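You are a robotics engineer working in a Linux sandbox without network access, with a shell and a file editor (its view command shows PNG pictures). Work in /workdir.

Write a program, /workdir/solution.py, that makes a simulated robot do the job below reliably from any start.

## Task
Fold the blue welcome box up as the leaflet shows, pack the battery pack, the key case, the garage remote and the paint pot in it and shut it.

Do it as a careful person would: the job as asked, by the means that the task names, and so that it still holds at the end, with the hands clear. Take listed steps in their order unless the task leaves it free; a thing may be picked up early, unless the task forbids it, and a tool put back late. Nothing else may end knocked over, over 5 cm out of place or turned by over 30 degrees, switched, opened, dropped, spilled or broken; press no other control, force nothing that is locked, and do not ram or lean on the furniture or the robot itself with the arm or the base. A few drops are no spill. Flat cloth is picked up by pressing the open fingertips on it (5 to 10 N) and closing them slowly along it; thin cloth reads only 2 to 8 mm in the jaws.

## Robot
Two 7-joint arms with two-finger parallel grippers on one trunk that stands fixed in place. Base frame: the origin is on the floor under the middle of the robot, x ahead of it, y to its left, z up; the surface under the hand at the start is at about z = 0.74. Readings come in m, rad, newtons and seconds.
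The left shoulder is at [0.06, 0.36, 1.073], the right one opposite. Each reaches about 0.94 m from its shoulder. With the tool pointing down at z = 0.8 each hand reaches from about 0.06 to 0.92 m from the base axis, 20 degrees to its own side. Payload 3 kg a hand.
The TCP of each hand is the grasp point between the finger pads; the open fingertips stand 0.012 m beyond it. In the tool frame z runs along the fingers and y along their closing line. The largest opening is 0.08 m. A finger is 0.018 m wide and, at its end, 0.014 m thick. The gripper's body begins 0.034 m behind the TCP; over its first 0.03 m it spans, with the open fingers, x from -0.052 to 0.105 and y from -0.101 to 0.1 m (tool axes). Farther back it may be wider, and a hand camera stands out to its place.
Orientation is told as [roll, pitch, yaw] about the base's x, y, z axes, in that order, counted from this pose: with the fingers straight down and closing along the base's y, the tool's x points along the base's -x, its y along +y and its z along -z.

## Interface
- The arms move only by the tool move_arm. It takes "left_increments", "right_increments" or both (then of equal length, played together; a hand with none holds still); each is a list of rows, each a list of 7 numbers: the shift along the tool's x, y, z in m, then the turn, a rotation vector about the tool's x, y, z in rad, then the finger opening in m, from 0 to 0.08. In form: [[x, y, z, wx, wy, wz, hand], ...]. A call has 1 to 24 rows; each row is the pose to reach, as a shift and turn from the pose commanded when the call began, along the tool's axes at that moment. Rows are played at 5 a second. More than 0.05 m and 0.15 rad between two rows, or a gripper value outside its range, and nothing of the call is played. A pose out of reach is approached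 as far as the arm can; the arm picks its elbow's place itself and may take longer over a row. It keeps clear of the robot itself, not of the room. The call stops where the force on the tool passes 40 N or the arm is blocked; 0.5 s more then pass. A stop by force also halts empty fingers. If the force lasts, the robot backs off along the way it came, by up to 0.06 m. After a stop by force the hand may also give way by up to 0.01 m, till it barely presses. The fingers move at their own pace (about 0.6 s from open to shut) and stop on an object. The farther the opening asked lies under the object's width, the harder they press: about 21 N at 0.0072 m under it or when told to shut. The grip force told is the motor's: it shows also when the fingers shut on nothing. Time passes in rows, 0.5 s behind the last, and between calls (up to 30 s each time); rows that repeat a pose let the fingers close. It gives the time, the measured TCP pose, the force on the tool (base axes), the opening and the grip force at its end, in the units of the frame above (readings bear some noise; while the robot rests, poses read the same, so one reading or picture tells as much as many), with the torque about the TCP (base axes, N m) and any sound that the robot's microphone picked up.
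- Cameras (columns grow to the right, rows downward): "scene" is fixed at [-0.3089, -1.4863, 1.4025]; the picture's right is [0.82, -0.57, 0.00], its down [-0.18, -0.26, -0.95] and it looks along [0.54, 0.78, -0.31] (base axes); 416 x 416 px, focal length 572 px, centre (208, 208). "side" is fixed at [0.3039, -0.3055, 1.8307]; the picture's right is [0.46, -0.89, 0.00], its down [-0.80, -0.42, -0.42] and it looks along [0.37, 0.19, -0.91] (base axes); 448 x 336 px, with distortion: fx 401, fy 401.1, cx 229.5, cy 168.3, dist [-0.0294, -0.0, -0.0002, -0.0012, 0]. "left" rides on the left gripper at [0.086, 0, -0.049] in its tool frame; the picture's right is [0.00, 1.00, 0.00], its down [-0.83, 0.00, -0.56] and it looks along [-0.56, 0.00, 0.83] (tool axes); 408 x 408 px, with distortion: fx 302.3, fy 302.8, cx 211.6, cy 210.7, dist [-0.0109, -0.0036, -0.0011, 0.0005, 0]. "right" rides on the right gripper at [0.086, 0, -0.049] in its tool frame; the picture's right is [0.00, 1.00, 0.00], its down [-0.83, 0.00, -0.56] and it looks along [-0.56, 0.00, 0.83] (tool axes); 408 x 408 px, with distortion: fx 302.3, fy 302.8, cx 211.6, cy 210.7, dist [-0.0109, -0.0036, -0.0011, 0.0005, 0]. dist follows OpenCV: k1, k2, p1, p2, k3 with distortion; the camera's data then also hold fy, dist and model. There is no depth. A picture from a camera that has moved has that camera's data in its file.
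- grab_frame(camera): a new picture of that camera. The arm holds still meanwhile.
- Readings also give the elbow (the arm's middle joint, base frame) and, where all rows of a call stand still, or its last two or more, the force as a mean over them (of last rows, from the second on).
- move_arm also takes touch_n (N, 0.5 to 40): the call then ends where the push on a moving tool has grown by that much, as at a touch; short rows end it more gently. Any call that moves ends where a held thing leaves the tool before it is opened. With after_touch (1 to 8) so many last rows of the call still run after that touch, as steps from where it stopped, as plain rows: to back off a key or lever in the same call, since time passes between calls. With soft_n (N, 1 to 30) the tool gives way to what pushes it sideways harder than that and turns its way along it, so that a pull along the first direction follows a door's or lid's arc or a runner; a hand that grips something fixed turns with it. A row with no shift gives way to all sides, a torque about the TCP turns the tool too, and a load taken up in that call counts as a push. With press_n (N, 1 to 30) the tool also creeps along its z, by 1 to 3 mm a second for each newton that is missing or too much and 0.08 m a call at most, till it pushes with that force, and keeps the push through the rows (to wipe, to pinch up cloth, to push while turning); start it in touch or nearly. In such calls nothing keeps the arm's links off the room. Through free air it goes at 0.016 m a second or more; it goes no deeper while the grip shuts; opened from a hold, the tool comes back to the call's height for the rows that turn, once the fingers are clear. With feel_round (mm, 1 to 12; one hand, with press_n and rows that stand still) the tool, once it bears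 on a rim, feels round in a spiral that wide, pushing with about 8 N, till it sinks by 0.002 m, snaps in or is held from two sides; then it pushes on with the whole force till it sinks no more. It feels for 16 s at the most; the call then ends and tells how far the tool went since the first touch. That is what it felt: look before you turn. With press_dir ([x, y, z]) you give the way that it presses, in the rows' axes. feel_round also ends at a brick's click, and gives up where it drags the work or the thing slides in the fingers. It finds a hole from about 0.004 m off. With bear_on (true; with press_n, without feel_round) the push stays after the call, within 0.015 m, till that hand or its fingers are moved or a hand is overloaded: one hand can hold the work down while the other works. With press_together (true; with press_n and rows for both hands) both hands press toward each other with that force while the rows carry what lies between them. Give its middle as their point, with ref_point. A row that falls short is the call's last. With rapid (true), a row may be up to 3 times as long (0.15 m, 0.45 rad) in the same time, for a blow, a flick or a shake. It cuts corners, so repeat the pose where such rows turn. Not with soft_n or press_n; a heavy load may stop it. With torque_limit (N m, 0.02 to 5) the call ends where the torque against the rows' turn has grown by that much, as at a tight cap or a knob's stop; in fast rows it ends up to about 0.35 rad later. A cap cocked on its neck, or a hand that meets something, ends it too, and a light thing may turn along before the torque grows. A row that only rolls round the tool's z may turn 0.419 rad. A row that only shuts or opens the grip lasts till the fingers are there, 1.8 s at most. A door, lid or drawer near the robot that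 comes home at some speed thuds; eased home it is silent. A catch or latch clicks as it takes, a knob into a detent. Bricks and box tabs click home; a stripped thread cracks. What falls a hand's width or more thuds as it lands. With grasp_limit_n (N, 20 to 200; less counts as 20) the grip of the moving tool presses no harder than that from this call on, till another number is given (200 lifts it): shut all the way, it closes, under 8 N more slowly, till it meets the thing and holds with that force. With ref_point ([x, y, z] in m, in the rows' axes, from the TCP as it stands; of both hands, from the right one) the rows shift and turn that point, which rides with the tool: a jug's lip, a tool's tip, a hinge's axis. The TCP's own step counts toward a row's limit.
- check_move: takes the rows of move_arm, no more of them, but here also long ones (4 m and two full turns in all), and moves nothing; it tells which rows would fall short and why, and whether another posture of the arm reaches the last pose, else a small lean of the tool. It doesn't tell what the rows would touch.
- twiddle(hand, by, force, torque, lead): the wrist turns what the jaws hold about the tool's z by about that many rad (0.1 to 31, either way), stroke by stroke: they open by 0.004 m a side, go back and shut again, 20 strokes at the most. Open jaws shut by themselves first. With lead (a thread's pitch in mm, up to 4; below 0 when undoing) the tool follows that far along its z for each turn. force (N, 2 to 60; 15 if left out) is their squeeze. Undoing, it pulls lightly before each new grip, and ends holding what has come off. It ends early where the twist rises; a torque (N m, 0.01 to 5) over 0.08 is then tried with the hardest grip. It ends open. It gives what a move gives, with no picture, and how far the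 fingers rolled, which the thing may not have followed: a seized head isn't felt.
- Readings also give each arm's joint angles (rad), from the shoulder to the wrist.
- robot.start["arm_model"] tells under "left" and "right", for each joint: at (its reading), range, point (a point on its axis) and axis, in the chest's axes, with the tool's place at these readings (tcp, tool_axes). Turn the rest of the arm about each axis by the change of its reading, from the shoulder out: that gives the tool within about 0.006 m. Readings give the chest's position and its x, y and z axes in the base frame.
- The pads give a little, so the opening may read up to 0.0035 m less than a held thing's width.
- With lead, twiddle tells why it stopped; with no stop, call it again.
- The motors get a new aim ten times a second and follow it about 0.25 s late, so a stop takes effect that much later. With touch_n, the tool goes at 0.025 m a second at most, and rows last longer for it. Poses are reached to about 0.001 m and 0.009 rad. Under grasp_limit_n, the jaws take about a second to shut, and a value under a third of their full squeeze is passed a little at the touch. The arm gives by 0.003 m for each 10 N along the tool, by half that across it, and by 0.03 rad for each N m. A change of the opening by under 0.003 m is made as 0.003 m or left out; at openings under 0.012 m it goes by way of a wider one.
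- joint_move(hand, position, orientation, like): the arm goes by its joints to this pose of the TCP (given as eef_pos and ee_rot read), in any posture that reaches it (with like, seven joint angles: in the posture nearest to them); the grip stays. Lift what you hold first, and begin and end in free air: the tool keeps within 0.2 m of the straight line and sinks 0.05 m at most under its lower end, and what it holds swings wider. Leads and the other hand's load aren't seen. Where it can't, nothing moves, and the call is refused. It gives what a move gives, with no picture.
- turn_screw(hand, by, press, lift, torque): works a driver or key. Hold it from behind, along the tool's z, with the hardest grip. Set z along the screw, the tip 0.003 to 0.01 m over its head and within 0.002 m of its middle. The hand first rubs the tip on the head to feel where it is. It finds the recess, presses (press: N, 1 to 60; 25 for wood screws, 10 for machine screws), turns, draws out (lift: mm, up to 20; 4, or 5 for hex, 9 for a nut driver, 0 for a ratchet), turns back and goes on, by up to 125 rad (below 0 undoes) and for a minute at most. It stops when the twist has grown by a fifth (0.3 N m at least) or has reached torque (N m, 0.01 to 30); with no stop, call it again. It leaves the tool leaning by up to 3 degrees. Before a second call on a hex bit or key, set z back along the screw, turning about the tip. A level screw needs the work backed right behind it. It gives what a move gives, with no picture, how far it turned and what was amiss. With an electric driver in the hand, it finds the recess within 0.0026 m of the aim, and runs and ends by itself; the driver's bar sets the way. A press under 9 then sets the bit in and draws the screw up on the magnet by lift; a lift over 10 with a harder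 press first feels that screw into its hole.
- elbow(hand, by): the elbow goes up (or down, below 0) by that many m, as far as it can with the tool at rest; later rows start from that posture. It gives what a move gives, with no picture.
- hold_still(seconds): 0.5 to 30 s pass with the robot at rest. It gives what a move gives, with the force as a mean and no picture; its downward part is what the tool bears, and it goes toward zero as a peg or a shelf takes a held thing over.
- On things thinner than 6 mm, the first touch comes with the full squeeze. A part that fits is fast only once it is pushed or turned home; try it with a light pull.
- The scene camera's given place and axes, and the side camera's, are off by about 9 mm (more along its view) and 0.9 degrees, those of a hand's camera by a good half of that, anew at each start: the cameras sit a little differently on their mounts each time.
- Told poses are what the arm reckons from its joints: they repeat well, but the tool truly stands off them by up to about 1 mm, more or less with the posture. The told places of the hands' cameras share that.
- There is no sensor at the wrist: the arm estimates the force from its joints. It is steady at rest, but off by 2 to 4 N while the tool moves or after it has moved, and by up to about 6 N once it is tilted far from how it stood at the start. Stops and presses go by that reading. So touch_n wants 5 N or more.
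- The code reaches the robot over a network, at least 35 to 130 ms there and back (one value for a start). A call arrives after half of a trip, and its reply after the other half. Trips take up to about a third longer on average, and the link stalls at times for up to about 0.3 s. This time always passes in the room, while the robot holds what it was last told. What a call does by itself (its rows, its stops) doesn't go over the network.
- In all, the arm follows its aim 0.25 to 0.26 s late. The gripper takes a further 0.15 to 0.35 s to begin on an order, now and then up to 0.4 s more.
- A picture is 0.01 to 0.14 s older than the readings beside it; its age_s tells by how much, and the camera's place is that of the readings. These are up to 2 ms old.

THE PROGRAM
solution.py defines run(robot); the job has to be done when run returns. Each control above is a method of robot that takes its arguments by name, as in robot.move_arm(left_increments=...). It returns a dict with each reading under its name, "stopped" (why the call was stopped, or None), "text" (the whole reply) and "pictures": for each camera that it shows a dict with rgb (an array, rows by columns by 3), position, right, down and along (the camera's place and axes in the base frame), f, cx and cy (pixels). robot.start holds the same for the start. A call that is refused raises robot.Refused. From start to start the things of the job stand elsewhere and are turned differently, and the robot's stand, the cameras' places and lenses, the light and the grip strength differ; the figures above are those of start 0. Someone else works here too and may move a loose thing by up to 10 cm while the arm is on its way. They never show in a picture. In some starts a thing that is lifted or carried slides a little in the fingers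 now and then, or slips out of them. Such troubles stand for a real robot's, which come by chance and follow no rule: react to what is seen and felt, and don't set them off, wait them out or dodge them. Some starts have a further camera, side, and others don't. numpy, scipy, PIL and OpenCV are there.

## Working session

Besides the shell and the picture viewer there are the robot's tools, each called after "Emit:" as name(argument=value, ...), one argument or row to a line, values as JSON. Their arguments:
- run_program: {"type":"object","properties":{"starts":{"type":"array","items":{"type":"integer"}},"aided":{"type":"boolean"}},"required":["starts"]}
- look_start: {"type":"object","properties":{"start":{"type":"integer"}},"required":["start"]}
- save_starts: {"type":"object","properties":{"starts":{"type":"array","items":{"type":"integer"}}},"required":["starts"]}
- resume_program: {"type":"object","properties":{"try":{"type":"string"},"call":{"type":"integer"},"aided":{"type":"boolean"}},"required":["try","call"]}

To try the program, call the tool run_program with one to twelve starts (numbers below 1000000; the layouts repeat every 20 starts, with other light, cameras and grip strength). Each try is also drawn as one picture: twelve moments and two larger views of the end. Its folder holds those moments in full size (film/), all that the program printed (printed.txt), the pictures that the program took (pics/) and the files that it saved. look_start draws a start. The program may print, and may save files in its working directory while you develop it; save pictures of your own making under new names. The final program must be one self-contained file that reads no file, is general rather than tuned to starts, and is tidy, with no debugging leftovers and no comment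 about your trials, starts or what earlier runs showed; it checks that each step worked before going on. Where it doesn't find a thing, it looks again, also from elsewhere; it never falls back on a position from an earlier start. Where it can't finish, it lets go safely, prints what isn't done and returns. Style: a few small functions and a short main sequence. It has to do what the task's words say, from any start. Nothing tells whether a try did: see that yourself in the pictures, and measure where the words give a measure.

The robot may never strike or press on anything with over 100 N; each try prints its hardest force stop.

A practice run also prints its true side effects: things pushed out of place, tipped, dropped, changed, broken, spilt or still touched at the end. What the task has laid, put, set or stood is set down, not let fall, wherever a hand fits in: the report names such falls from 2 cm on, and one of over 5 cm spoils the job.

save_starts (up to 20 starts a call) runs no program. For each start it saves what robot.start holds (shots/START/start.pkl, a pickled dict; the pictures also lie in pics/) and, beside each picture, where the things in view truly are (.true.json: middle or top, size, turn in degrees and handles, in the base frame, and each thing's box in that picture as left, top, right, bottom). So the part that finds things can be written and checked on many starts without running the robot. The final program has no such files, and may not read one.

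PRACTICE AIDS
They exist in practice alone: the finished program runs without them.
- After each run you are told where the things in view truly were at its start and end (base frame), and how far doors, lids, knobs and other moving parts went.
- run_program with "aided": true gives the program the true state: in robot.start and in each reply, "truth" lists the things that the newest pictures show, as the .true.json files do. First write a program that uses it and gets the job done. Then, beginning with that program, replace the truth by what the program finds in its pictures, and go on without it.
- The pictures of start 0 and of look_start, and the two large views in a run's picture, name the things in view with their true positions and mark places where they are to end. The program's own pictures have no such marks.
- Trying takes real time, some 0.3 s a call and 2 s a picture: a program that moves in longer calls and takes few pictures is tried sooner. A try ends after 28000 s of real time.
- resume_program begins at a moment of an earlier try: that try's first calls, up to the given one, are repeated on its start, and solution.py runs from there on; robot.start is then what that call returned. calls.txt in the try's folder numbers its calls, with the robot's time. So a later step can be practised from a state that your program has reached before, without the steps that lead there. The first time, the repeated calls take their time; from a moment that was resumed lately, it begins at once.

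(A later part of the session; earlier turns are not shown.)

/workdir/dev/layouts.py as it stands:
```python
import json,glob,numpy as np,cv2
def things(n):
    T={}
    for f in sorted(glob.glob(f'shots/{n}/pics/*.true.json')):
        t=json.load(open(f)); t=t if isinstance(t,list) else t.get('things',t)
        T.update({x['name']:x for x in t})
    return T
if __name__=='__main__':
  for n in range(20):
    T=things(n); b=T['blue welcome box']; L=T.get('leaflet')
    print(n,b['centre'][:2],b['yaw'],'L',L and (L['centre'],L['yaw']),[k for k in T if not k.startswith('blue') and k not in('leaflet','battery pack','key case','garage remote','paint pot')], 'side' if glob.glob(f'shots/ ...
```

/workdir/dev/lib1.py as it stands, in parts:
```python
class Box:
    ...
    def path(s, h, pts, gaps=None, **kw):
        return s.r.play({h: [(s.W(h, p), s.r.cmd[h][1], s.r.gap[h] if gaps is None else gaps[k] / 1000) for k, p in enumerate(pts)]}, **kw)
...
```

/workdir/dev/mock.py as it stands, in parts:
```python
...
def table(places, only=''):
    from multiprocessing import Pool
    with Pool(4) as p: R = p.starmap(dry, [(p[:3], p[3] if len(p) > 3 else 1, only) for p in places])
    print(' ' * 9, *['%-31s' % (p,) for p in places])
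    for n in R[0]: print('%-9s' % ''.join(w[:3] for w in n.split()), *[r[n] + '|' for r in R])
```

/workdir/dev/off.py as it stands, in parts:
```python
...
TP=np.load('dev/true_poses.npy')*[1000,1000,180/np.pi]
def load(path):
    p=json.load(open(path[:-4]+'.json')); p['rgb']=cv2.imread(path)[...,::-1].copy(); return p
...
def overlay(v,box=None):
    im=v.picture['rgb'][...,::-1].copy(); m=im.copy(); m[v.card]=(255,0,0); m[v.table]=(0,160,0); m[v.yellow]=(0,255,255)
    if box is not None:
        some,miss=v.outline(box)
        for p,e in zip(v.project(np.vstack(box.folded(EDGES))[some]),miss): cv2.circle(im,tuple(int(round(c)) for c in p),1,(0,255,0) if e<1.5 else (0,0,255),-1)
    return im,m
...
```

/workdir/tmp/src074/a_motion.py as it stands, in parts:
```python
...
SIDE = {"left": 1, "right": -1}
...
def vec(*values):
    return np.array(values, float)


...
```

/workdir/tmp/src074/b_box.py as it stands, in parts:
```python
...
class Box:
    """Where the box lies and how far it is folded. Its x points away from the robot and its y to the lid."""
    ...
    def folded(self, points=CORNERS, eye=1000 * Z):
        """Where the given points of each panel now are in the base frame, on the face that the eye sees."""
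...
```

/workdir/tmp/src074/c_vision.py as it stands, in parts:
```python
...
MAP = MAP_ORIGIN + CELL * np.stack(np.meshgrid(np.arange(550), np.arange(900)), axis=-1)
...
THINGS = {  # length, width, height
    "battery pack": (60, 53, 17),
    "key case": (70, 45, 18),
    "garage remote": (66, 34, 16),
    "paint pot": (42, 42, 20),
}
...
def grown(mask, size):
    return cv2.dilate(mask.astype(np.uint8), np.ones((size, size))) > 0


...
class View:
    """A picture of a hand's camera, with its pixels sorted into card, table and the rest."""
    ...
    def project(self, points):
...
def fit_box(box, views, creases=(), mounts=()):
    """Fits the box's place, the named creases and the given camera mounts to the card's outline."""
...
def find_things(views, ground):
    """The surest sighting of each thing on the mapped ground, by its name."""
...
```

View /workdir/tmp/v.png

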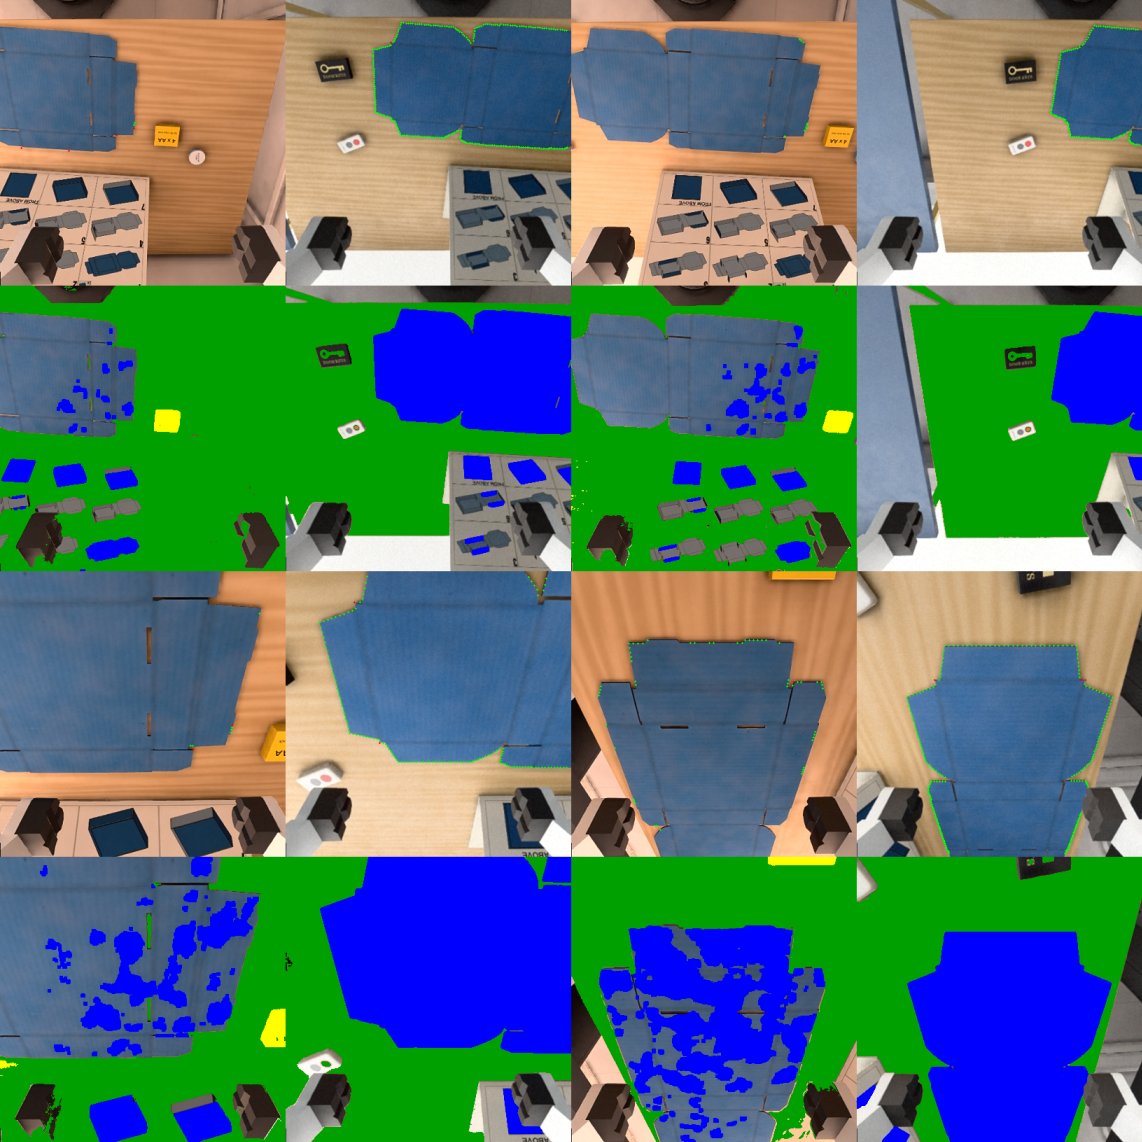

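```bash
cd /workdir && ls shots | tr '\n' ' '; echo; ls shots/0 shots/0/pics; cat dev/things_eval.py
```

```text
0 1 10 11 12 13 14 15 16 17 18 19 2 3 4 5 6 7 8 9 
shots/0:
pics
start.pkl

shots/0/pics:
000_left.json
000_left.png
000_left.true.json
000_right.json
000_right.png
000_right.true.json
000_scene.json
000_scene.png
000_scene.true.json
000_side.json
000_side.png
000_side.true.json
exec(open('dev/off.py').read())
import pickle, zlib, base64, re, os
from multiprocessing import Pool
cv2.setNumThreads(1)
RUNS=[d[5:] for d in sorted(glob.glob('runs/0[5-9]*')) if os.path.exists(d+'/log.txt') and open(d+'/log.txt').readline().startswith('== #0') and glob.glob(d+'/state*')]
def mounts(r): return pickle.loads(zlib.decompress(base64.b64decode(open(sorted(glob.glob(f'runs/{r}/state*'))[0]).read())))['job']['mounts']
M={r:mounts(r) for r in RUNS}
G_={r:grown(np.minimum(*pickle.loads(zlib.decompress(base64.b64decode(open(sorted(glob.glob(f'runs/{r}/state*'))[0]).read())))['maps']),21) for r in RUNS}
def det(a):
    r,c,f=a; return find_things([View(load(f),M[r][hand_of(f)])],G_[r])
def inview(r,f,name,m):
    v=View.__new__(View); v.picture=json.load(open(f[:-4]+'.json')); v.mount=M[r][hand_of(f)]
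    p=v.project(vec(*m,10)+(THINGS[name][0]/2+8)*vec((1,0,0),(0,1,0),(-1,0,0),(0,-1,0),(.7,.7,0),(.7,-.7,0),(-.7,.7,0),(-.7,-.7,0)))
    return (p>4).all() and (p<404).all() and not ((p[:,1]>295)&(np.abs(p[:,0]-208)>85)).any(), p.mean(0), np.ptp(p[:,0])
def evaluate(runs=RUNS):
    A=[(r,c,f) for r in runs for c,f in sorted(pics(r).items())]
    with Pool(4) as p: D=p.map(det,A,8)
    groups={}
    for r in runs:
        cuts=[int(m) for m in re.findall(r'#(\d+) (?:carry|approach|swing_lid|crease_back)',open(f'runs/{r}/log.txt').read())]
        for a,d in zip(A,D):
            if a[0]==r: groups.setdefault((r,np.searchsorted(cuts,a[1])),[]).append((a,d))
    tiles=[]; stat={n:[0,0,0,[]] for n in THINGS}
    for key,G in groups.items():
        for n in THINGS:
            P=np.array([d[n][0] for a,d in G if n in d])
            if len(P)<2: continue
            near=np.linalg.norm(P[:,None]-P,axis=2)<15; m=np.median(P[near[near.sum(1).argmax()]],axis=0)
            for (r,c,f),d in G:
                ok,px,size=inview(r,f,n,m); bad=None
                if n in d:
                    e=np.linalg.norm(d[n][0]-m)
                    if e<15: stat[n][0]+=1; stat[n][3].append(e)
                    else: stat[n][2]+=1; bad='F'; _,px,size=inview(r,f,n,d[n][0])
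                elif ok: stat[n][1]+=1; bad='m'
                if bad: tiles.append((r,c,f,n,bad,px,size))
    for n,s in stat.items(): print(n,'hit %d miss %d false %d'%tuple(s[:3]),'err',np.percentile(s[3],[50,90,99]))
    return tiles
def sheet(tiles,n=24):
    seen={}; 
    for t in tiles: seen.setdefault((t[0][4:],t[3],t[4],*(t[5]//60)),t)
    T=list(seen.values()); print(len(T),'distinct'); T=[T[int(i)] for i in np.linspace(0,len(T)-1,min(n,len(T)))]; out=[]
    for r,c,f,name,bad,px,size in T:
        k=int(max(size*1.3,50)); im=np.vstack([cv2.resize(cv2.getRectSubPix(i,(k,k),tuple(map(float,px))),(96,96)) for i in overlay(View(load(f),np.zeros(6)))])
        cv2.putText(im,f'{bad}{name.split()[1][:3]} {r[1:3]}/{r[9:]}',(1,106),0,.36,(255,255,255)); cv2.putText(im,str(c),(1,188),0,.36,(255,255,255)); out.append(im)
    out+=[out[0]*0]*(-len(out)%12); cv2.imwrite('tmp/v.png',np.vstack([np.hstack(out[i:i+12]) for i in range(0,len(out),12)]))
if __name__=='__main__': sheet(evaluate(),36)
```

Emit:
save_starts(
  starts=[1000,1001,1002,1003,1004,1005,1006,1007,1008,1009,1010,1011,1012,1013,1014,1015,1016,1017,1018,1019],
)

```text
shots/1000: start.pkl, pics/000_scene.true.json, pics/000_right.true.json, pics/000_left.true.json, pics/000_side.true.json
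shots/1001: start.pkl, pics/000_scene.true.json, pics/000_right.true.json, pics/000_left.true.json, pics/000_side.true.json
shots/1002: start.pkl, pics/000_scene.true.json, pics/000_right.true.json, pics/000_left.true.json, pics/000_side.true.json
shots/1003: start.pkl, pics/000_scene.true.json, pics/000_right.true.json, pics/000_left.true.json, pics/000_side.true.json
shots/1004: start.pkl, pics/000_scene.true.json, pics/000_right.true.json, pics/000_left.true.json, pics/000_side.true.json
shots/1005: start.pkl, pics/000_scene.true.json, pics/000_right.true.json, pics/000_left.true.json, pics/000_side.true.json
shots/1006: start.pkl, pics/000_scene.true.json, pics/000_right.true.json, pics/000_left.true.json, pics/000_side.true.json
shots/1007: start.pkl, pics/000_scene.true.json, pics/000_right.true.json, pics/000_left.true.json, pics/000_side.true.json
shots/1008: start.pkl, pics/000_scene.true.json, pics/000_right.true.json, pics/000_left.true.json, pics/000_side.true.json
shots/1009: start.pkl, pics/000_scene.true.json, pics/000_right.true.json, pics/000_left.true.json, pics/000_side.true.json
shots/1010: start.pkl, pics/000_scene.true.json, pics/000_right.true.json, pics/000_left.true.json, pics/000_side.true.json
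shots/1011: start.pkl, pics/000_scene.true.json, pics/000_right.true.json, pics/000_left.true.json, pics/000_side.true.json
shots/1012: start.pkl, pics/000_scene.true.json, pics/000_right.true.json, pics/000_left.true.json, pics/000_side.true.json
shots/1013: start.pkl, pics/000_scene.true.json, pics/000_right.true.json, pics/000_left.true.json, pics/000_side.true.json
shots/1014: start.pkl, pics/000_scene.true.json, pics/000_right.true.json, pics/000_left.true.json, pics/000_side.true.json
shots/1015: start.pkl, pics/000_scene.true.json, pics/000_right.true.json, pics/000_left.true.json, pics/000_side.true.json
shots/1016: start.pkl, pics/000_scene.true.json, pics/000_right.true.json, pics/000_left.true.json, pics/000_side.true.json
shots/1017: start.pkl, pics/000_scene.true.json, pics/000_right.true.json, pics/000_left.true.json, pics/000_side.true.json
shots/1018: start.pkl, pics/000_scene.true.json, pics/000_right.true.json, pics/000_left.true.json, pics/000_side.true.json
shots/1019: start.pkl, pics/000_scene.true.json, pics/000_right.true.json, pics/000_left.true.json, pics/000_side.true.json
```

```bash
cd /workdir && ls shots | tr '\n' ' '
```

```text
0 1 10 1000 1001 1002 1003 1004 1005 1006 1007 1008 1009 1010 1011 1012 1013 1014 1015 1016 1017 1018 1019 11 12 13 14 15 16 17 18 19 2 3 4 5 6 7 8 9 
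```

Emit:
save_starts(
  starts=[1020,1021,1022,1023,1024,1025,1026,1027,1028,1029,1030,1031,1032,1033,1034,1035,1036,1037,1038,1039],
)

```text
shots/1020: start.pkl, pics/000_scene.true.json, pics/000_right.true.json, pics/000_left.true.json, pics/000_side.true.json
shots/1021: start.pkl, pics/000_scene.true.json, pics/000_right.true.json, pics/000_left.true.json, pics/000_side.true.json
shots/1022: start.pkl, pics/000_scene.true.json, pics/000_right.true.json, pics/000_left.true.json, pics/000_side.true.json
shots/1023: start.pkl, pics/000_scene.true.json, pics/000_right.true.json, pics/000_left.true.json, pics/000_side.true.json
shots/1024: start.pkl, pics/000_scene.true.json, pics/000_right.true.json, pics/000_left.true.json, pics/000_side.true.json
shots/1025: start.pkl, pics/000_scene.true.json, pics/000_right.true.json, pics/000_left.true.json, pics/000_side.true.json
shots/1026: start.pkl, pics/000_scene.true.json, pics/000_right.true.json, pics/000_left.true.json, pics/000_side.true.json
shots/1027: start.pkl, pics/000_scene.true.json, pics/000_right.true.json, pics/000_left.true.json, pics/000_side.true.json
shots/1028: start.pkl, pics/000_scene.true.json, pics/000_right.true.json, pics/000_left.true.json, pics/000_side.true.json
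shots/1029: start.pkl, pics/000_scene.true.json, pics/000_right.true.json, pics/000_left.true.json, pics/000_side.true.json
shots/1030: start.pkl, pics/000_scene.true.json, pics/000_right.true.json, pics/000_left.true.json, pics/000_side.true.json
shots/1031: start.pkl, pics/000_scene.true.json, pics/000_right.true.json, pics/000_left.true.json, pics/000_side.true.json
shots/1032: start.pkl, pics/000_scene.true.json, pics/000_right.true.json, pics/000_left.true.json, pics/000_side.true.json
shots/1033: start.pkl, pics/000_scene.true.json, pics/000_right.true.json, pics/000_left.true.json, pics/000_side.true.json
shots/1034: start.pkl, pics/000_scene.true.json, pics/000_right.true.json, pics/000_left.true.json, pics/000_side.true.json
shots/1035: start.pkl, pics/000_scene.true.json, pics/000_right.true.json, pics/000_left.true.json, pics/000_side.true.json
shots/1036: start.pkl, pics/000_scene.true.json, pics/000_right.true.json, pics/000_left.true.json, pics/000_side.true.json
shots/1037: start.pkl, pics/000_scene.true.json, pics/000_right.true.json, pics/000_left.true.json, pics/000_side.true.json
shots/1038: start.pkl, pics/000_scene.true.json, pics/000_right.true.json, pics/000_left.true.json, pics/000_side.true.json
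shots/1039: start.pkl, pics/000_scene.true.json, pics/000_right.true.json, pics/000_left.true.json, pics/000_side.true.json
```

Emit:
save_starts(
  starts=[1040,1041,1042,1043,1044,1045,1046,1047,1048,1049,1050,1051,1052,1053,1054,1055,1056,1057,1058,1059],
)

```text
shots/1040: start.pkl, pics/000_scene.true.json, pics/000_right.true.json, pics/000_left.true.json, pics/000_side.true.json
shots/1041: start.pkl, pics/000_scene.true.json, pics/000_right.true.json, pics/000_left.true.json, pics/000_side.true.json
shots/1042: start.pkl, pics/000_scene.true.json, pics/000_right.true.json, pics/000_left.true.json, pics/000_side.true.json
shots/1043: start.pkl, pics/000_scene.true.json, pics/000_right.true.json, pics/000_left.true.json, pics/000_side.true.json
shots/1044: start.pkl, pics/000_scene.true.json, pics/000_right.true.json, pics/000_left.true.json, pics/000_side.true.json
shots/1045: start.pkl, pics/000_scene.true.json, pics/000_right.true.json, pics/000_left.true.json, pics/000_side.true.json
shots/1046: start.pkl, pics/000_scene.true.json, pics/000_right.true.json, pics/000_left.true.json, pics/000_side.true.json
shots/1047: start.pkl, pics/000_scene.true.json, pics/000_right.true.json, pics/000_left.true.json, pics/000_side.true.json
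shots/1048: start.pkl, pics/000_scene.true.json, pics/000_right.true.json, pics/000_left.true.json, pics/000_side.true.json
shots/1049: start.pkl, pics/000_scene.true.json, pics/000_right.true.json, pics/000_left.true.json, pics/000_side.true.json
shots/1050: start.pkl, pics/000_scene.true.json, pics/000_right.true.json, pics/000_left.true.json, pics/000_side.true.json
shots/1051: start.pkl, pics/000_scene.true.json, pics/000_right.true.json, pics/000_left.true.json, pics/000_side.true.json
shots/1052: start.pkl, pics/000_scene.true.json, pics/000_right.true.json, pics/000_left.true.json, pics/000_side.true.json
shots/1053: start.pkl, pics/000_scene.true.json, pics/000_right.true.json, pics/000_left.true.json, pics/000_side.true.json
shots/1054: start.pkl, pics/000_scene.true.json, pics/000_right.true.json, pics/000_left.true.json, pics/000_side.true.json
shots/1055: start.pkl, pics/000_scene.true.json, pics/000_right.true.json, pics/000_left.true.json, pics/000_side.true.json
shots/1056: start.pkl, pics/000_scene.true.json, pics/000_right.true.json, pics/000_left.true.json, pics/000_side.true.json
shots/1057: start.pkl, pics/000_scene.true.json, pics/000_right.true.json, pics/000_left.true.json, pics/000_side.true.json
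shots/1058: start.pkl, pics/000_scene.true.json, pics/000_right.true.json, pics/000_left.true.json, pics/000_side.true.json
shots/1059: start.pkl, pics/000_scene.true.json, pics/000_right.true.json, pics/000_left.true.json, pics/000_side.true.json
```

Emit:
save_starts(
  starts=[1060,1061,1062,1063,1064,1065,1066,1067,1068,1069,1070,1071,1072,1073,1074,1075,1076,1077,1078,1079],
)

```text
shots/1060: start.pkl, pics/000_scene.true.json, pics/000_right.true.json, pics/000_left.true.json, pics/000_side.true.json
shots/1061: start.pkl, pics/000_scene.true.json, pics/000_right.true.json, pics/000_left.true.json, pics/000_side.true.json
shots/1062: start.pkl, pics/000_scene.true.json, pics/000_right.true.json, pics/000_left.true.json, pics/000_side.true.json
shots/1063: start.pkl, pics/000_scene.true.json, pics/000_right.true.json, pics/000_left.true.json, pics/000_side.true.json
shots/1064: start.pkl, pics/000_scene.true.json, pics/000_right.true.json, pics/000_left.true.json, pics/000_side.true.json
shots/1065: start.pkl, pics/000_scene.true.json, pics/000_right.true.json, pics/000_left.true.json, pics/000_side.true.json
shots/1066: start.pkl, pics/000_scene.true.json, pics/000_right.true.json, pics/000_left.true.json, pics/000_side.true.json
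shots/1067: start.pkl, pics/000_scene.true.json, pics/000_right.true.json, pics/000_left.true.json, pics/000_side.true.json
shots/1068: start.pkl, pics/000_scene.true.json, pics/000_right.true.json, pics/000_left.true.json, pics/000_side.true.json
shots/1069: start.pkl, pics/000_scene.true.json, pics/000_right.true.json, pics/000_left.true.json, pics/000_side.true.json
shots/1070: start.pkl, pics/000_scene.true.json, pics/000_right.true.json, pics/000_left.true.json, pics/000_side.true.json
shots/1071: start.pkl, pics/000_scene.true.json, pics/000_right.true.json, pics/000_left.true.json, pics/000_side.true.json
shots/1072: start.pkl, pics/000_scene.true.json, pics/000_right.true.json, pics/000_left.true.json, pics/000_side.true.json
shots/1073: start.pkl, pics/000_scene.true.json, pics/000_right.true.json, pics/000_left.true.json, pics/000_side.true.json
shots/1074: start.pkl, pics/000_scene.true.json, pics/000_right.true.json, pics/000_left.true.json, pics/000_side.true.json
shots/1075: start.pkl, pics/000_scene.true.json, pics/000_right.true.json, pics/000_left.true.json, pics/000_side.true.json
shots/1076: start.pkl, pics/000_scene.true.json, pics/000_right.true.json, pics/000_left.true.json, pics/000_side.true.json
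shots/1077: start.pkl, pics/000_scene.true.json, pics/000_right.true.json, pics/000_left.true.json, pics/000_side.true.json
shots/1078: start.pkl, pics/000_scene.true.json, pics/000_right.true.json, pics/000_left.true.json, pics/000_side.true.json
shots/1079: start.pkl, pics/000_scene.true.json, pics/000_right.true.json, pics/000_left.true.json, pics/000_side.true.json
```

Emit:
save_starts(
  starts=[1080,1081,1082,1083,1084,1085,1086,1087,1088,1089,1090,1091,1092,1093,1094,1095,1096,1097,1098,1099],
)

```text
shots/1080: start.pkl, pics/000_scene.true.json, pics/000_right.true.json, pics/000_left.true.json, pics/000_side.true.json
shots/1081: start.pkl, pics/000_scene.true.json, pics/000_right.true.json, pics/000_left.true.json, pics/000_side.true.json
shots/1082: start.pkl, pics/000_scene.true.json, pics/000_right.true.json, pics/000_left.true.json, pics/000_side.true.json
shots/1083: start.pkl, pics/000_scene.true.json, pics/000_right.true.json, pics/000_left.true.json, pics/000_side.true.json
shots/1084: start.pkl, pics/000_scene.true.json, pics/000_right.true.json, pics/000_left.true.json, pics/000_side.true.json
shots/1085: start.pkl, pics/000_scene.true.json, pics/000_right.true.json, pics/000_left.true.json, pics/000_side.true.json
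shots/1086: start.pkl, pics/000_scene.true.json, pics/000_right.true.json, pics/000_left.true.json, pics/000_side.true.json
shots/1087: start.pkl, pics/000_scene.true.json, pics/000_right.true.json, pics/000_left.true.json, pics/000_side.true.json
shots/1088: start.pkl, pics/000_scene.true.json, pics/000_right.true.json, pics/000_left.true.json, pics/000_side.true.json
shots/1089: start.pkl, pics/000_scene.true.json, pics/000_right.true.json, pics/000_left.true.json, pics/000_side.true.json
shots/1090: start.pkl, pics/000_scene.true.json, pics/000_right.true.json, pics/000_left.true.json, pics/000_side.true.json
shots/1091: start.pkl, pics/000_scene.true.json, pics/000_right.true.json, pics/000_left.true.json, pics/000_side.true.json
shots/1092: start.pkl, pics/000_scene.true.json, pics/000_right.true.json, pics/000_left.true.json, pics/000_side.true.json
shots/1093: start.pkl, pics/000_scene.true.json, pics/000_right.true.json, pics/000_left.true.json, pics/000_side.true.json
shots/1094: start.pkl, pics/000_scene.true.json, pics/000_right.true.json, pics/000_left.true.json, pics/000_side.true.json
shots/1095: start.pkl, pics/000_scene.true.json, pics/000_right.true.json, pics/000_left.true.json, pics/000_side.true.json
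shots/1096: start.pkl, pics/000_scene.true.json, pics/000_right.true.json, pics/000_left.true.json, pics/000_side.true.json
shots/1097: start.pkl, pics/000_scene.true.json, pics/000_right.true.json, pics/000_left.true.json, pics/000_side.true.json
shots/1098: start.pkl, pics/000_scene.true.json, pics/000_right.true.json, pics/000_left.true.json, pics/000_side.true.json
shots/1099: start.pkl, pics/000_scene.true.json, pics/000_right.true.json, pics/000_left.true.json, pics/000_side.true.json
```

```bash
cd /workdir && cat > dev/casts.py <<'E'
exec(open('dev/off.py').read())
import os,re
def all_starts():
    S={}
    for d in glob.glob('shots/*'): S[int(d[6:])]=d
    for d in sorted(glob.glob('runs/0*_start*')):
        m=re.search(r'start(\d+)$',d)
        if m and int(m[1]) not in S and os.path.exists(d+'/pics/000_left.png') and 'resum' not in open(d+'/calls.txt').read(): S[int(m[1])]=d
    return dict(sorted(S.items()))
def truebox(s):
    b=Box(); x,y,yaw=TP[s%20]; b.place=vec(x,y,(yaw+90)%180-90); b.lid_side=-1 if 90<=yaw%360<270 else 1; return b
def masks(v,b):
    m=np.zeros((408,408),np.uint8)
    for p in b.folded():
        pts=np.vstack([np.linspace(p[i-1],p[i],20) for i in range(len(p))]); cv2.fillPoly(m,[np.int32(v.project(pts))],1)
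    fing=np.zeros_like(m,bool); fing[290:,:115]=1; fing[290:,300:]=1
    return ~grown(m==0,25)&~fing, grown(m>0,60)&~grown(m>0,25)&~fing
if __name__=='__main__':
  R=[]
  for s,d in all_starts().items():
    for i,h in enumerate(SIDE):
        v=View(load(f'{d}/pics/000_{h}.png'),np.zeros(6)); c,t=masks(v,truebox(s)); rgb=v.picture['rgb'].astype(float)+6
        if c.sum()<2000: continue
        C,T=np.median(rgb[c],0),np.median(rgb[t],0)
        f=lambda q:(np.log(q[2]/np.sqrt(q[0]*q[1])),np.log(q[0]/q[1]),q[1])
        R.append((s,i,*f(T),*f(C),v.card[c].mean(),v.table[t].mean()))
  R=np.array(R); np.save('tmp/casts.npy',R); print(len(R)); print(np.percentile(R,[0,2,10,50,90,98,100],axis=0)[:,2:]); print(R[:,2:].std(0))
  print(R[np.argsort(R[:,8])[:10]]); print(R[np.argsort(R[:,9])[:6]]); print(R[np.argsort(R[:,2])[:6]]); print(R[np.argsort(-R[:,2])[:6]])
  D=R[:,5:7]-R[:,2:4]; print(np.percentile(D,[0,2,10,50,90,98,100],axis=0).T)
E
python dev/casts.py
```

```text
310
[[ -0.6    0.04 108.     0.4   -0.89  61.     0.13   0.58]
 [ -0.46   0.08 123.72   0.55  -0.81  70.18   0.99   0.68]
 [ -0.41   0.12 142.     0.61  -0.67  86.     0.99   0.74]
 [ -0.34   0.16 166.     0.68  -0.57 105.     1.     0.97]
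 [ -0.28   0.19 194.     0.76  -0.5  121.     1.     1.  ]
 [ -0.25   0.24 217.28   0.83  -0.46 131.82   1.     1.  ]
 [ -0.17   0.37 235.     0.89  -0.3  148.     1.     1.  ]]
[ 0.05  0.03 20.83  0.06  0.08 14.12  0.05  0.1 ]
[[  50.      0.     -0.6     0.37  137.      0.4    -0.3    93.      0.13    1.  ]
 [1058.      1.     -0.39    0.2   137.      0.79   -0.72   78.      0.99    1.  ]
 [1062.      1.     -0.32    0.14  137.      0.79   -0.74   80.      0.99    0.77]
 [1095.      1.     -0.34    0.15  177.      0.65   -0.56  116.      0.99    0.95]
 [  24.      1.     -0.34    0.18  177.      0.72   -0.6    97.      0.99    1.  ]
 [1033.      0.     -0.35    0.16  156.      0.67   -0.54  103.      0.99    1.  ]
 [1075.      1.     -0.35    0.13  149.      0.66   -0.57   90.      0.99    1.  ]
 [  18.      1.     -0.44    0.2   183.      0.62   -0.55  104.      0.99    1.  ]
 [1098.      1.     -0.29    0.13  198.      0.66   -0.53  117.      0.99    1.  ]
 [  47.      1.     -0.38    0.19  179.      0.63   -0.51  102.      0.99    1.  ]]
[[1053.      1.     -0.2     0.04  208.      0.66   -0.54  129.      1.      0.58]
 [  35.      1.     -0.29    0.18  161.      0.63   -0.53  104.      1.      0.62]
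 [1085.      1.     -0.28    0.14  165.      0.71   -0.61   96.      1.      0.64]
 [1033.      1.     -0.29    0.13  161.      0.62   -0.5    99.      1.      0.66]
 [  17.      0.     -0.34    0.08  173.      0.66   -0.59  121.      1.      0.66]
 [1073.      1.     -0.25    0.11  166.      0.7    -0.56  100.      1.      0.68]]
[[  50.      0.     -0.6     0.37  137.      0.4    -0.3    93.      0.13    1.  ]
 [  14.      1.     -0.48    0.24  175.      0.58   -0.52  104.      0.99    1.  ]
 [1047.      1.     -0.48    0.2   120.      0.83   -0.8    67.      1.      1.  ]
 [1046.      1.     -0.47    0.24  108.      0.83   -0.82   61.      0.99    0.95]
 [1057.      1.     -0.46    0.24  130.      0.7    -0.68   71.      0.99    0.78]
 [1045.      0.     -0.46    0.22  149.      0.55   -0.45  104.      1.      0.68]]
[[1015.      1.     -0.17    0.05  169.      0.72   -0.62  111.      1.      0.68]
 [1053.      1.     -0.2     0.04  208.      0.66   -0.54  129.      1.      0.58]
 [1013.      1.     -0.21    0.09  182.      0.74   -0.58  113.      1.      0.7 ]
 [1065.      1.     -0.23    0.1   190.      0.73   -0.59  114.      1.      0.85]
 [  26.      0.     -0.24    0.05  168.      0.75   -0.66  105.      1.      1.  ]
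 [1073.      1.     -0.25    0.11  166.      0.7    -0.56  100.      1.      0.68]]
[[ 0.86  0.91  0.96  1.01  1.1   1.23  1.31]
 [-1.05 -1.   -0.82 -0.72 -0.66 -0.63 -0.57]]
```

```bash
cd /workdir && cat dev/layouts.py | head -20; cat > dev/start_eval.py <<'E'
__name__='x'; exec(open('dev/casts.py').read()); __name__='__main__'
from multiprocessing import Pool
cv2.setNumThreads(1)
S=all_starts()
def one(a):
    s,h=a; v=View(load(f'{S[s]}/pics/000_{h}.png'),np.zeros(6)); b=truebox(s)
    H=fit_box(b,[v],mounts=[v.mount])[0]
    g=cv2.cvtColor(v.picture['rgb'],cv2.COLOR_RGB2GRAY).astype(np.float32); c,t=masks(v,b)
    noise=np.median(np.abs(g-cv2.blur(g,(3,3)))[c]) if c.any() else 0
    F=find_things([v],(MAP[...,0]>200)&(MAP[...,0]<700)&(np.abs(MAP[...,1])<650)); out=[]
    for n,tr in things(s%20).items():
        if n not in THINGS: continue
        m=np.array(tr[0][:2])*1000 if not np.isscalar(tr[0]) else np.array(tr[:2])*1000
        p=v.project(vec(*m,10)+(THINGS[n][0]/2+8)*vec((1,0,0),(0,1,0),(-1,0,0),(0,-1,0),(.7,.7,0),(.7,-.7,0),(-.7,.7,0),(-.7,-.7,0)))
        ok=(p>4).all() and (p<404).all() and not ((p[:,1]>295)&(np.abs(p[:,0]-208)>85)).any()
        if n in F: out.append((n,round(np.linalg.norm(F[n].middle-m)),p.mean(0)))
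        elif ok: out.append((n,-1,p.mean(0)))
    return s,h,H.sum(),len(H),noise,out
with Pool(4) as p: R=p.map(one,[(s,h) for s in S for h in SIDE])
print('fit',[(r[0],r[1],int(r[2]),r[3]) for r in R if r[3]>10 and r[2]<.9*r[3]])
print('noise',np.percentile([r[4] for r in R],[0,10,50,90,99,100]),[(r[0],r[1]) for r in sorted(R,key=lambda r:-r[4])[:5]])
A=[(r[0],r[1],*o) for r in R for o in r[5]]; B=[a for a in A if not 0<=a[3]<15]; print(len(A),len(B),[b[:4] for b in B])
out=[]
for s,h,n,e,px in B[:24]:
    im=np.vstack([cv2.resize(cv2.getRectSubPix(i,(110,110),tuple(map(float,np.clip(px,0,407)))),(96,96)) for i in overlay(View(load(f'{S[s]}/pics/000_{h}.png'),np.zeros(6)))]); cv2.putText(im,f'{s}{h[0]} {e}',(1,106),0,.36,(255,255,255)); out.append(im)
if out: out+=[out[0]*0]*(-len(out)%12); cv2.imwrite('tmp/v.png',np.vstack([np.hstack(out[i:i+12]) for i in range(0,len(out),12)]))
E
python - <<'E'
import sys; sys.path.insert(0,'dev')
from layouts import things
print(things(3))
E
```

```text
import json,glob,numpy as np,cv2
def things(n):
    T={}
    for f in sorted(glob.glob(f'shots/{n}/pics/*.true.json')):
        t=json.load(open(f)); t=t if isinstance(t,list) else t.get('things',t)
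        T.update({x['name']:x for x in t})
    return T
if __name__=='__main__':
  for n in range(20):
    T=things(n); b=T['blue welcome box']; L=T.get('leaflet')
    print(n,b['centre'][:2],b['yaw'],'L',L and (L['centre'],L['yaw']),[k for k in T if not k.startswith('blue') and k not in('leaflet','battery pack','key case','garage remote','paint pot')], 'side' if glob.glob(f'shots/{n}/pics/*side.png') else '')
{'blue welcome box': {'name': 'blue welcome box', 'centre': [0.435, 0.02, 0.741], 'size': [0.183, 0.193, 0.003], 'yaw': 0.0, 'tilt': 0, 'foot_top_z': [0.74, 0.743], 'box': [230, 129, 301, 197]}, 'battery pack': {'name': 'battery pack', 'centre': [0.683, 0.533, 0.748], 'size': [0.06, 0.053, 0.017], 'yaw': 87.0, 'tilt': 0, 'foot_top_z': [0.74, 0.757], 'box': [123, 49, 142, 69]}, 'blue welcome box inside': {'name': 'blue welcome box inside', 'top': [0.435, 0.022, 0.743], 'size': [0.156, 0.156], 'yaw': 0.0}, 'key case': {'name': 'key case', 'centre': [0.373, -0.235, 0.749], 'size': [0.07, 0.045, 0.018], 'yaw': 16.0, 'tilt': 0, 'foot_top_z': [0.74, 0.758], 'box': [332, 187, 349, 211]}, 'garage remote': {'name': 'garage remote', 'centre': [0.552, -0.288, 0.748], 'size': [0.034, 0.066, 0.016], 'yaw': -37.0, 'tilt': 0, 'foot_top_z': [0.74, 0.756], 'box': [355, 138, 376, 160]}, 'paint pot': {'name': 'paint pot', 'centre': [0.472, 0.527, 0.75], 'size': [0.042, 0.042, 0.02], 'yaw': 44.0, 'tilt': 0, 'foot_top_z': [0.74, 0.76], 'box': [111, 110, 126, 123]}, 'blue welcome box right lid wing': {'name': 'blue welcome box right lid wing', 'centre': [0.542, 0.259, 0.741], 'handles': [[0.555, 0.27, 0.741]], 'moves': 'turns', 'axis': [0.0, -1.0, 0.0], 'pivot': [0.523, 0.256, 0.741], 'now': 0.0, 'shut_open': [90.0, 0.0], 'box': [214, 112, 227, 127]}, 'blue welcome box lid': {'name': 'blue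 welcome box lid', 'centre': [0.436, 0.256, 0.741], 'moves': 'turns', 'axis': [1.0, 0.0, 0.0], 'pivot': [0.436, 0.164, 0.741], 'now': 0.0, 'shut_open': [90.0, 0.0], 'box': [169, 124, 229, 178]}, 'blue welcome box lid flap': {'name': 'blue welcome box lid flap', 'centre': [0.436, 0.367, 0.741], 'handles': [[0.437, 0.379, 0.741]], 'moves': 'turns', 'axis': [1.0, 0.0, 0.0], 'pivot': [0.436, 0.347, 0.741], 'now': 0.0, 'shut_open': [90.0, 0.0]}, 'blue welcome box right front ear': {'name': 'blue welcome box right front ear', 'centre': [0.551, -0.103, 0.741], 'handles': [[0.546, -0.126, 0.741]], 'moves': 'turns', 'axis': [-1.0, 0.0, 0.0], 'pivot': [0.551, -0.074, 0.741], 'now': -0.0, 'shut_open': [90.0, 0.0], 'box': [300, 129, 319, 146]}, 'blue welcome box right back ear': {'name': 'blue welcome box right back ear', 'centre': [0.551, 0.14, 0.741], 'handles': [[0.547, 0.16, 0.741]], 'moves': 'turns', 'axis': [1.0, 0.0, 0.0], 'pivot': [0.552, 0.113, 0.741], 'now': 0.0, 'shut_open': [90.0, 0.0], 'box': [229, 114, 248, 128]}, 'blue welcome box back wall': {'name': 'blue welcome box back wall', 'centre': [0.436, 0.141, 0.741], 'moves': 'turns', 'axis': [1.0, 0.0, 0.0], 'pivot': [0.436, 0.116, 0.741], 'now': -0.0, 'shut_open': [90.0, 0.0], 'box': [216, 126, 244, 182]}, 'blue welcome box left lid wing': {'name': 'blue welcome box left lid wing', 'centre': [0.33, 0.26, 0.741], 'handles': [[0.317, 0.271, 0.741]], 'moves': 'turns', 'axis': [0.0, 1.0, 0.0], 'pivot': [0.349, 0.257, 0.741], 'now': 0.0, 'shut_open': [90.0, 0.0], 'box': [164, 167, 214, 187]}, 'blue welcome box right side': {'name': 'blue welcome box right side', 'centre': [0.551, 0.02, 0.741], 'moves': 'turns', 'axis': [0.0, -1.0, 0.0], 'pivot': [0.527, 0.02, 0.741], 'now': 0.0, 'shut_open': [90.0, 0.0], 'box': [244, 116, 303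, 142]}, 'leaflet': {'name': 'leaflet', 'centre': [0.779, 0.192, 0.873], 'size': [0.42, 0.193, 0.265], 'yaw': -83.0, 'tilt': 0, 'foot_top_z': [0.74, 1.005], 'box': [167, -4, 320, 88]}, 'blue welcome box left back ear': {'name': 'blue welcome box left back ear', 'centre': [0.32, 0.14, 0.741], 'handles': [[0.33, 0.161, 0.741]], 'moves': 'turns', 'axis': [1.0, 0.0, 0.0], 'pivot': [0.319, 0.113, 0.741], 'now': 0.0, 'shut_open': [90.0, 0.0], 'box': [213, 180, 232, 197]}}
```

```bash
cd /workdir && sed -i "s/m=np.array(tr\[0\]\[:2\])\*1000 if.*/m=np.array(tr['centre'][:2])*1000/" dev/start_eval.py && time python dev/start_eval.py
```

```text
fit [(50, 'left', 0, 23), (58, 'left', 54, 73), (1028, 'right', 116, 129), (1041, 'left', 104, 121), (1050, 'right', 98, 109), (1068, 'left', 75, 95), (1084, 'left', 106, 129)]
noise [0.   0.44 0.67 1.11 1.22 1.33] [(44, 'right'), (1017, 'left'), (8, 'right'), (12, 'left'), (12, 'right')]
341 104 [(1, 'left', 'paint pot', -1), (4, 'right', 'garage remote', -1), (7, 'right', 'garage remote', -1), (8, 'left', 'battery pack', -1), (8, 'left', 'paint pot', 25), (9, 'right', 'garage remote', -1), (11, 'left', 'paint pot', -1), (12, 'right', 'garage remote', -1), (14, 'left', 'battery pack', -1), (17, 'right', 'key case', -1), (18, 'right', 'key case', -1), (19, 'right', 'garage remote', -1), (20, 'left', 'paint pot', -1), (21, 'left', 'paint pot', -1), (24, 'right', 'garage remote', -1), (27, 'right', 'garage remote', -1), (29, 'right', 'garage remote', -1), (32, 'right', 'garage remote', -1), (33, 'right', 'key case', -1), (34, 'left', 'battery pack', -1), (35, 'right', 'key case', 17), (37, 'right', 'key case', -1), (38, 'right', 'key case', -1), (38, 'right', 'garage remote', 15), (39, 'right', 'garage remote', -1), (40, 'left', 'paint pot',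 -1), (41, 'left', 'paint pot', -1), (44, 'right', 'key case', 22), (44, 'right', 'garage remote', -1), (46, 'right', 'garage remote', -1), (47, 'right', 'garage remote', -1), (48, 'left', 'paint pot', -1), (49, 'right', 'garage remote', -1), (50, 'left', 'paint pot', -1), (51, 'left', 'paint pot', -1), (52, 'right', 'garage remote', -1), (54, 'left', 'battery pack', -1), (57, 'left', 'paint pot', 17), (57, 'right', 'key case', -1), (58, 'left', 'paint pot', 19), (58, 'right', 'key case', -1), (59, 'right', 'garage remote', -1), (1000, 'left', 'paint pot', -1), (1001, 'left', 'paint pot', -1), (1003, 'left', 'battery pack', 15), (1004, 'right', 'garage remote', -1), (1007, 'right', 'garage remote', -1), (1008, 'left', 'paint pot', -1), (1009, 'right', 'garage remote', -1), (1011, 'left', 'paint pot', -1), (1012, 'right', 'garage remote', -1), (1014, 'left', 'battery pack', -1), (1017, 'right', 'key case', -1), (1018, 'right', 'key case', -1), (1019, 'right', 'garage remote', -1), (1020, 'left', 'paint pot', -1), (1021, 'left', 'paint pot', -1), (1023, 'left', 'battery pack', -1), (1024, 'right', 'garage remote', -1), (1027, 'right', 'garage remote', -1), (1028, 'left', 'paint pot', -1), (1028, 'right', 'key case', 16), (1029, 'right', 'garage remote', -1), (1031, 'left', 'paint pot', -1), (1032, 'right', 'garage remote', -1), (1034, 'left', 'battery pack', -1), (1037, 'right', 'key case', -1), (1038, 'right', 'key case', -1), (1039, 'right', 'garage remote', -1), (1040, 'left', 'paint pot', -1), (1041, 'left', 'paint pot', -1), (1047, 'right', 'garage remote', -1), (1049, 'right', 'garage remote', -1), (1052, 'right', 'garage remote', -1), (1054, 'left', 'battery pack', -1), (1057, 'right', 'key case', -1), (1058, 'right', 'key case', -1), (1060, 'left', 'paint pot', -1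), (1061, 'left', 'paint pot', -1), (1061, 'right', 'key case', 15), (1064, 'right', 'garage remote', -1), (1067, 'right', 'garage remote', -1), (1068, 'left', 'paint pot', -1), (1069, 'right', 'garage remote', -1), (1071, 'left', 'paint pot', 16), (1072, 'right', 'garage remote', -1), (1074, 'left', 'battery pack', -1), (1077, 'right', 'key case', -1), (1078, 'right', 'key case', -1), (1079, 'right', 'garage remote', -1), (1080, 'left', 'paint pot', -1), (1081, 'left', 'paint pot', -1), (1083, 'right', 'garage remote', -1), (1084, 'right', 'garage remote', -1), (1087, 'right', 'garage remote', -1), (1089, 'right', 'garage remote', -1), (1090, 'left', 'battery pack', 15), (1090, 'left', 'paint pot', 15), (1092, 'right', 'garage remote', -1), (1094, 'left', 'battery pack', -1), (1096, 'left', 'paint pot', 16), (1097, 'right', 'key case', -1), (1098, 'right', 'key case', -1), (1099, 'right', 'garage remote', -1)]
real	1m13.385s
user	2m12.405s
sys	0m9.192s
```

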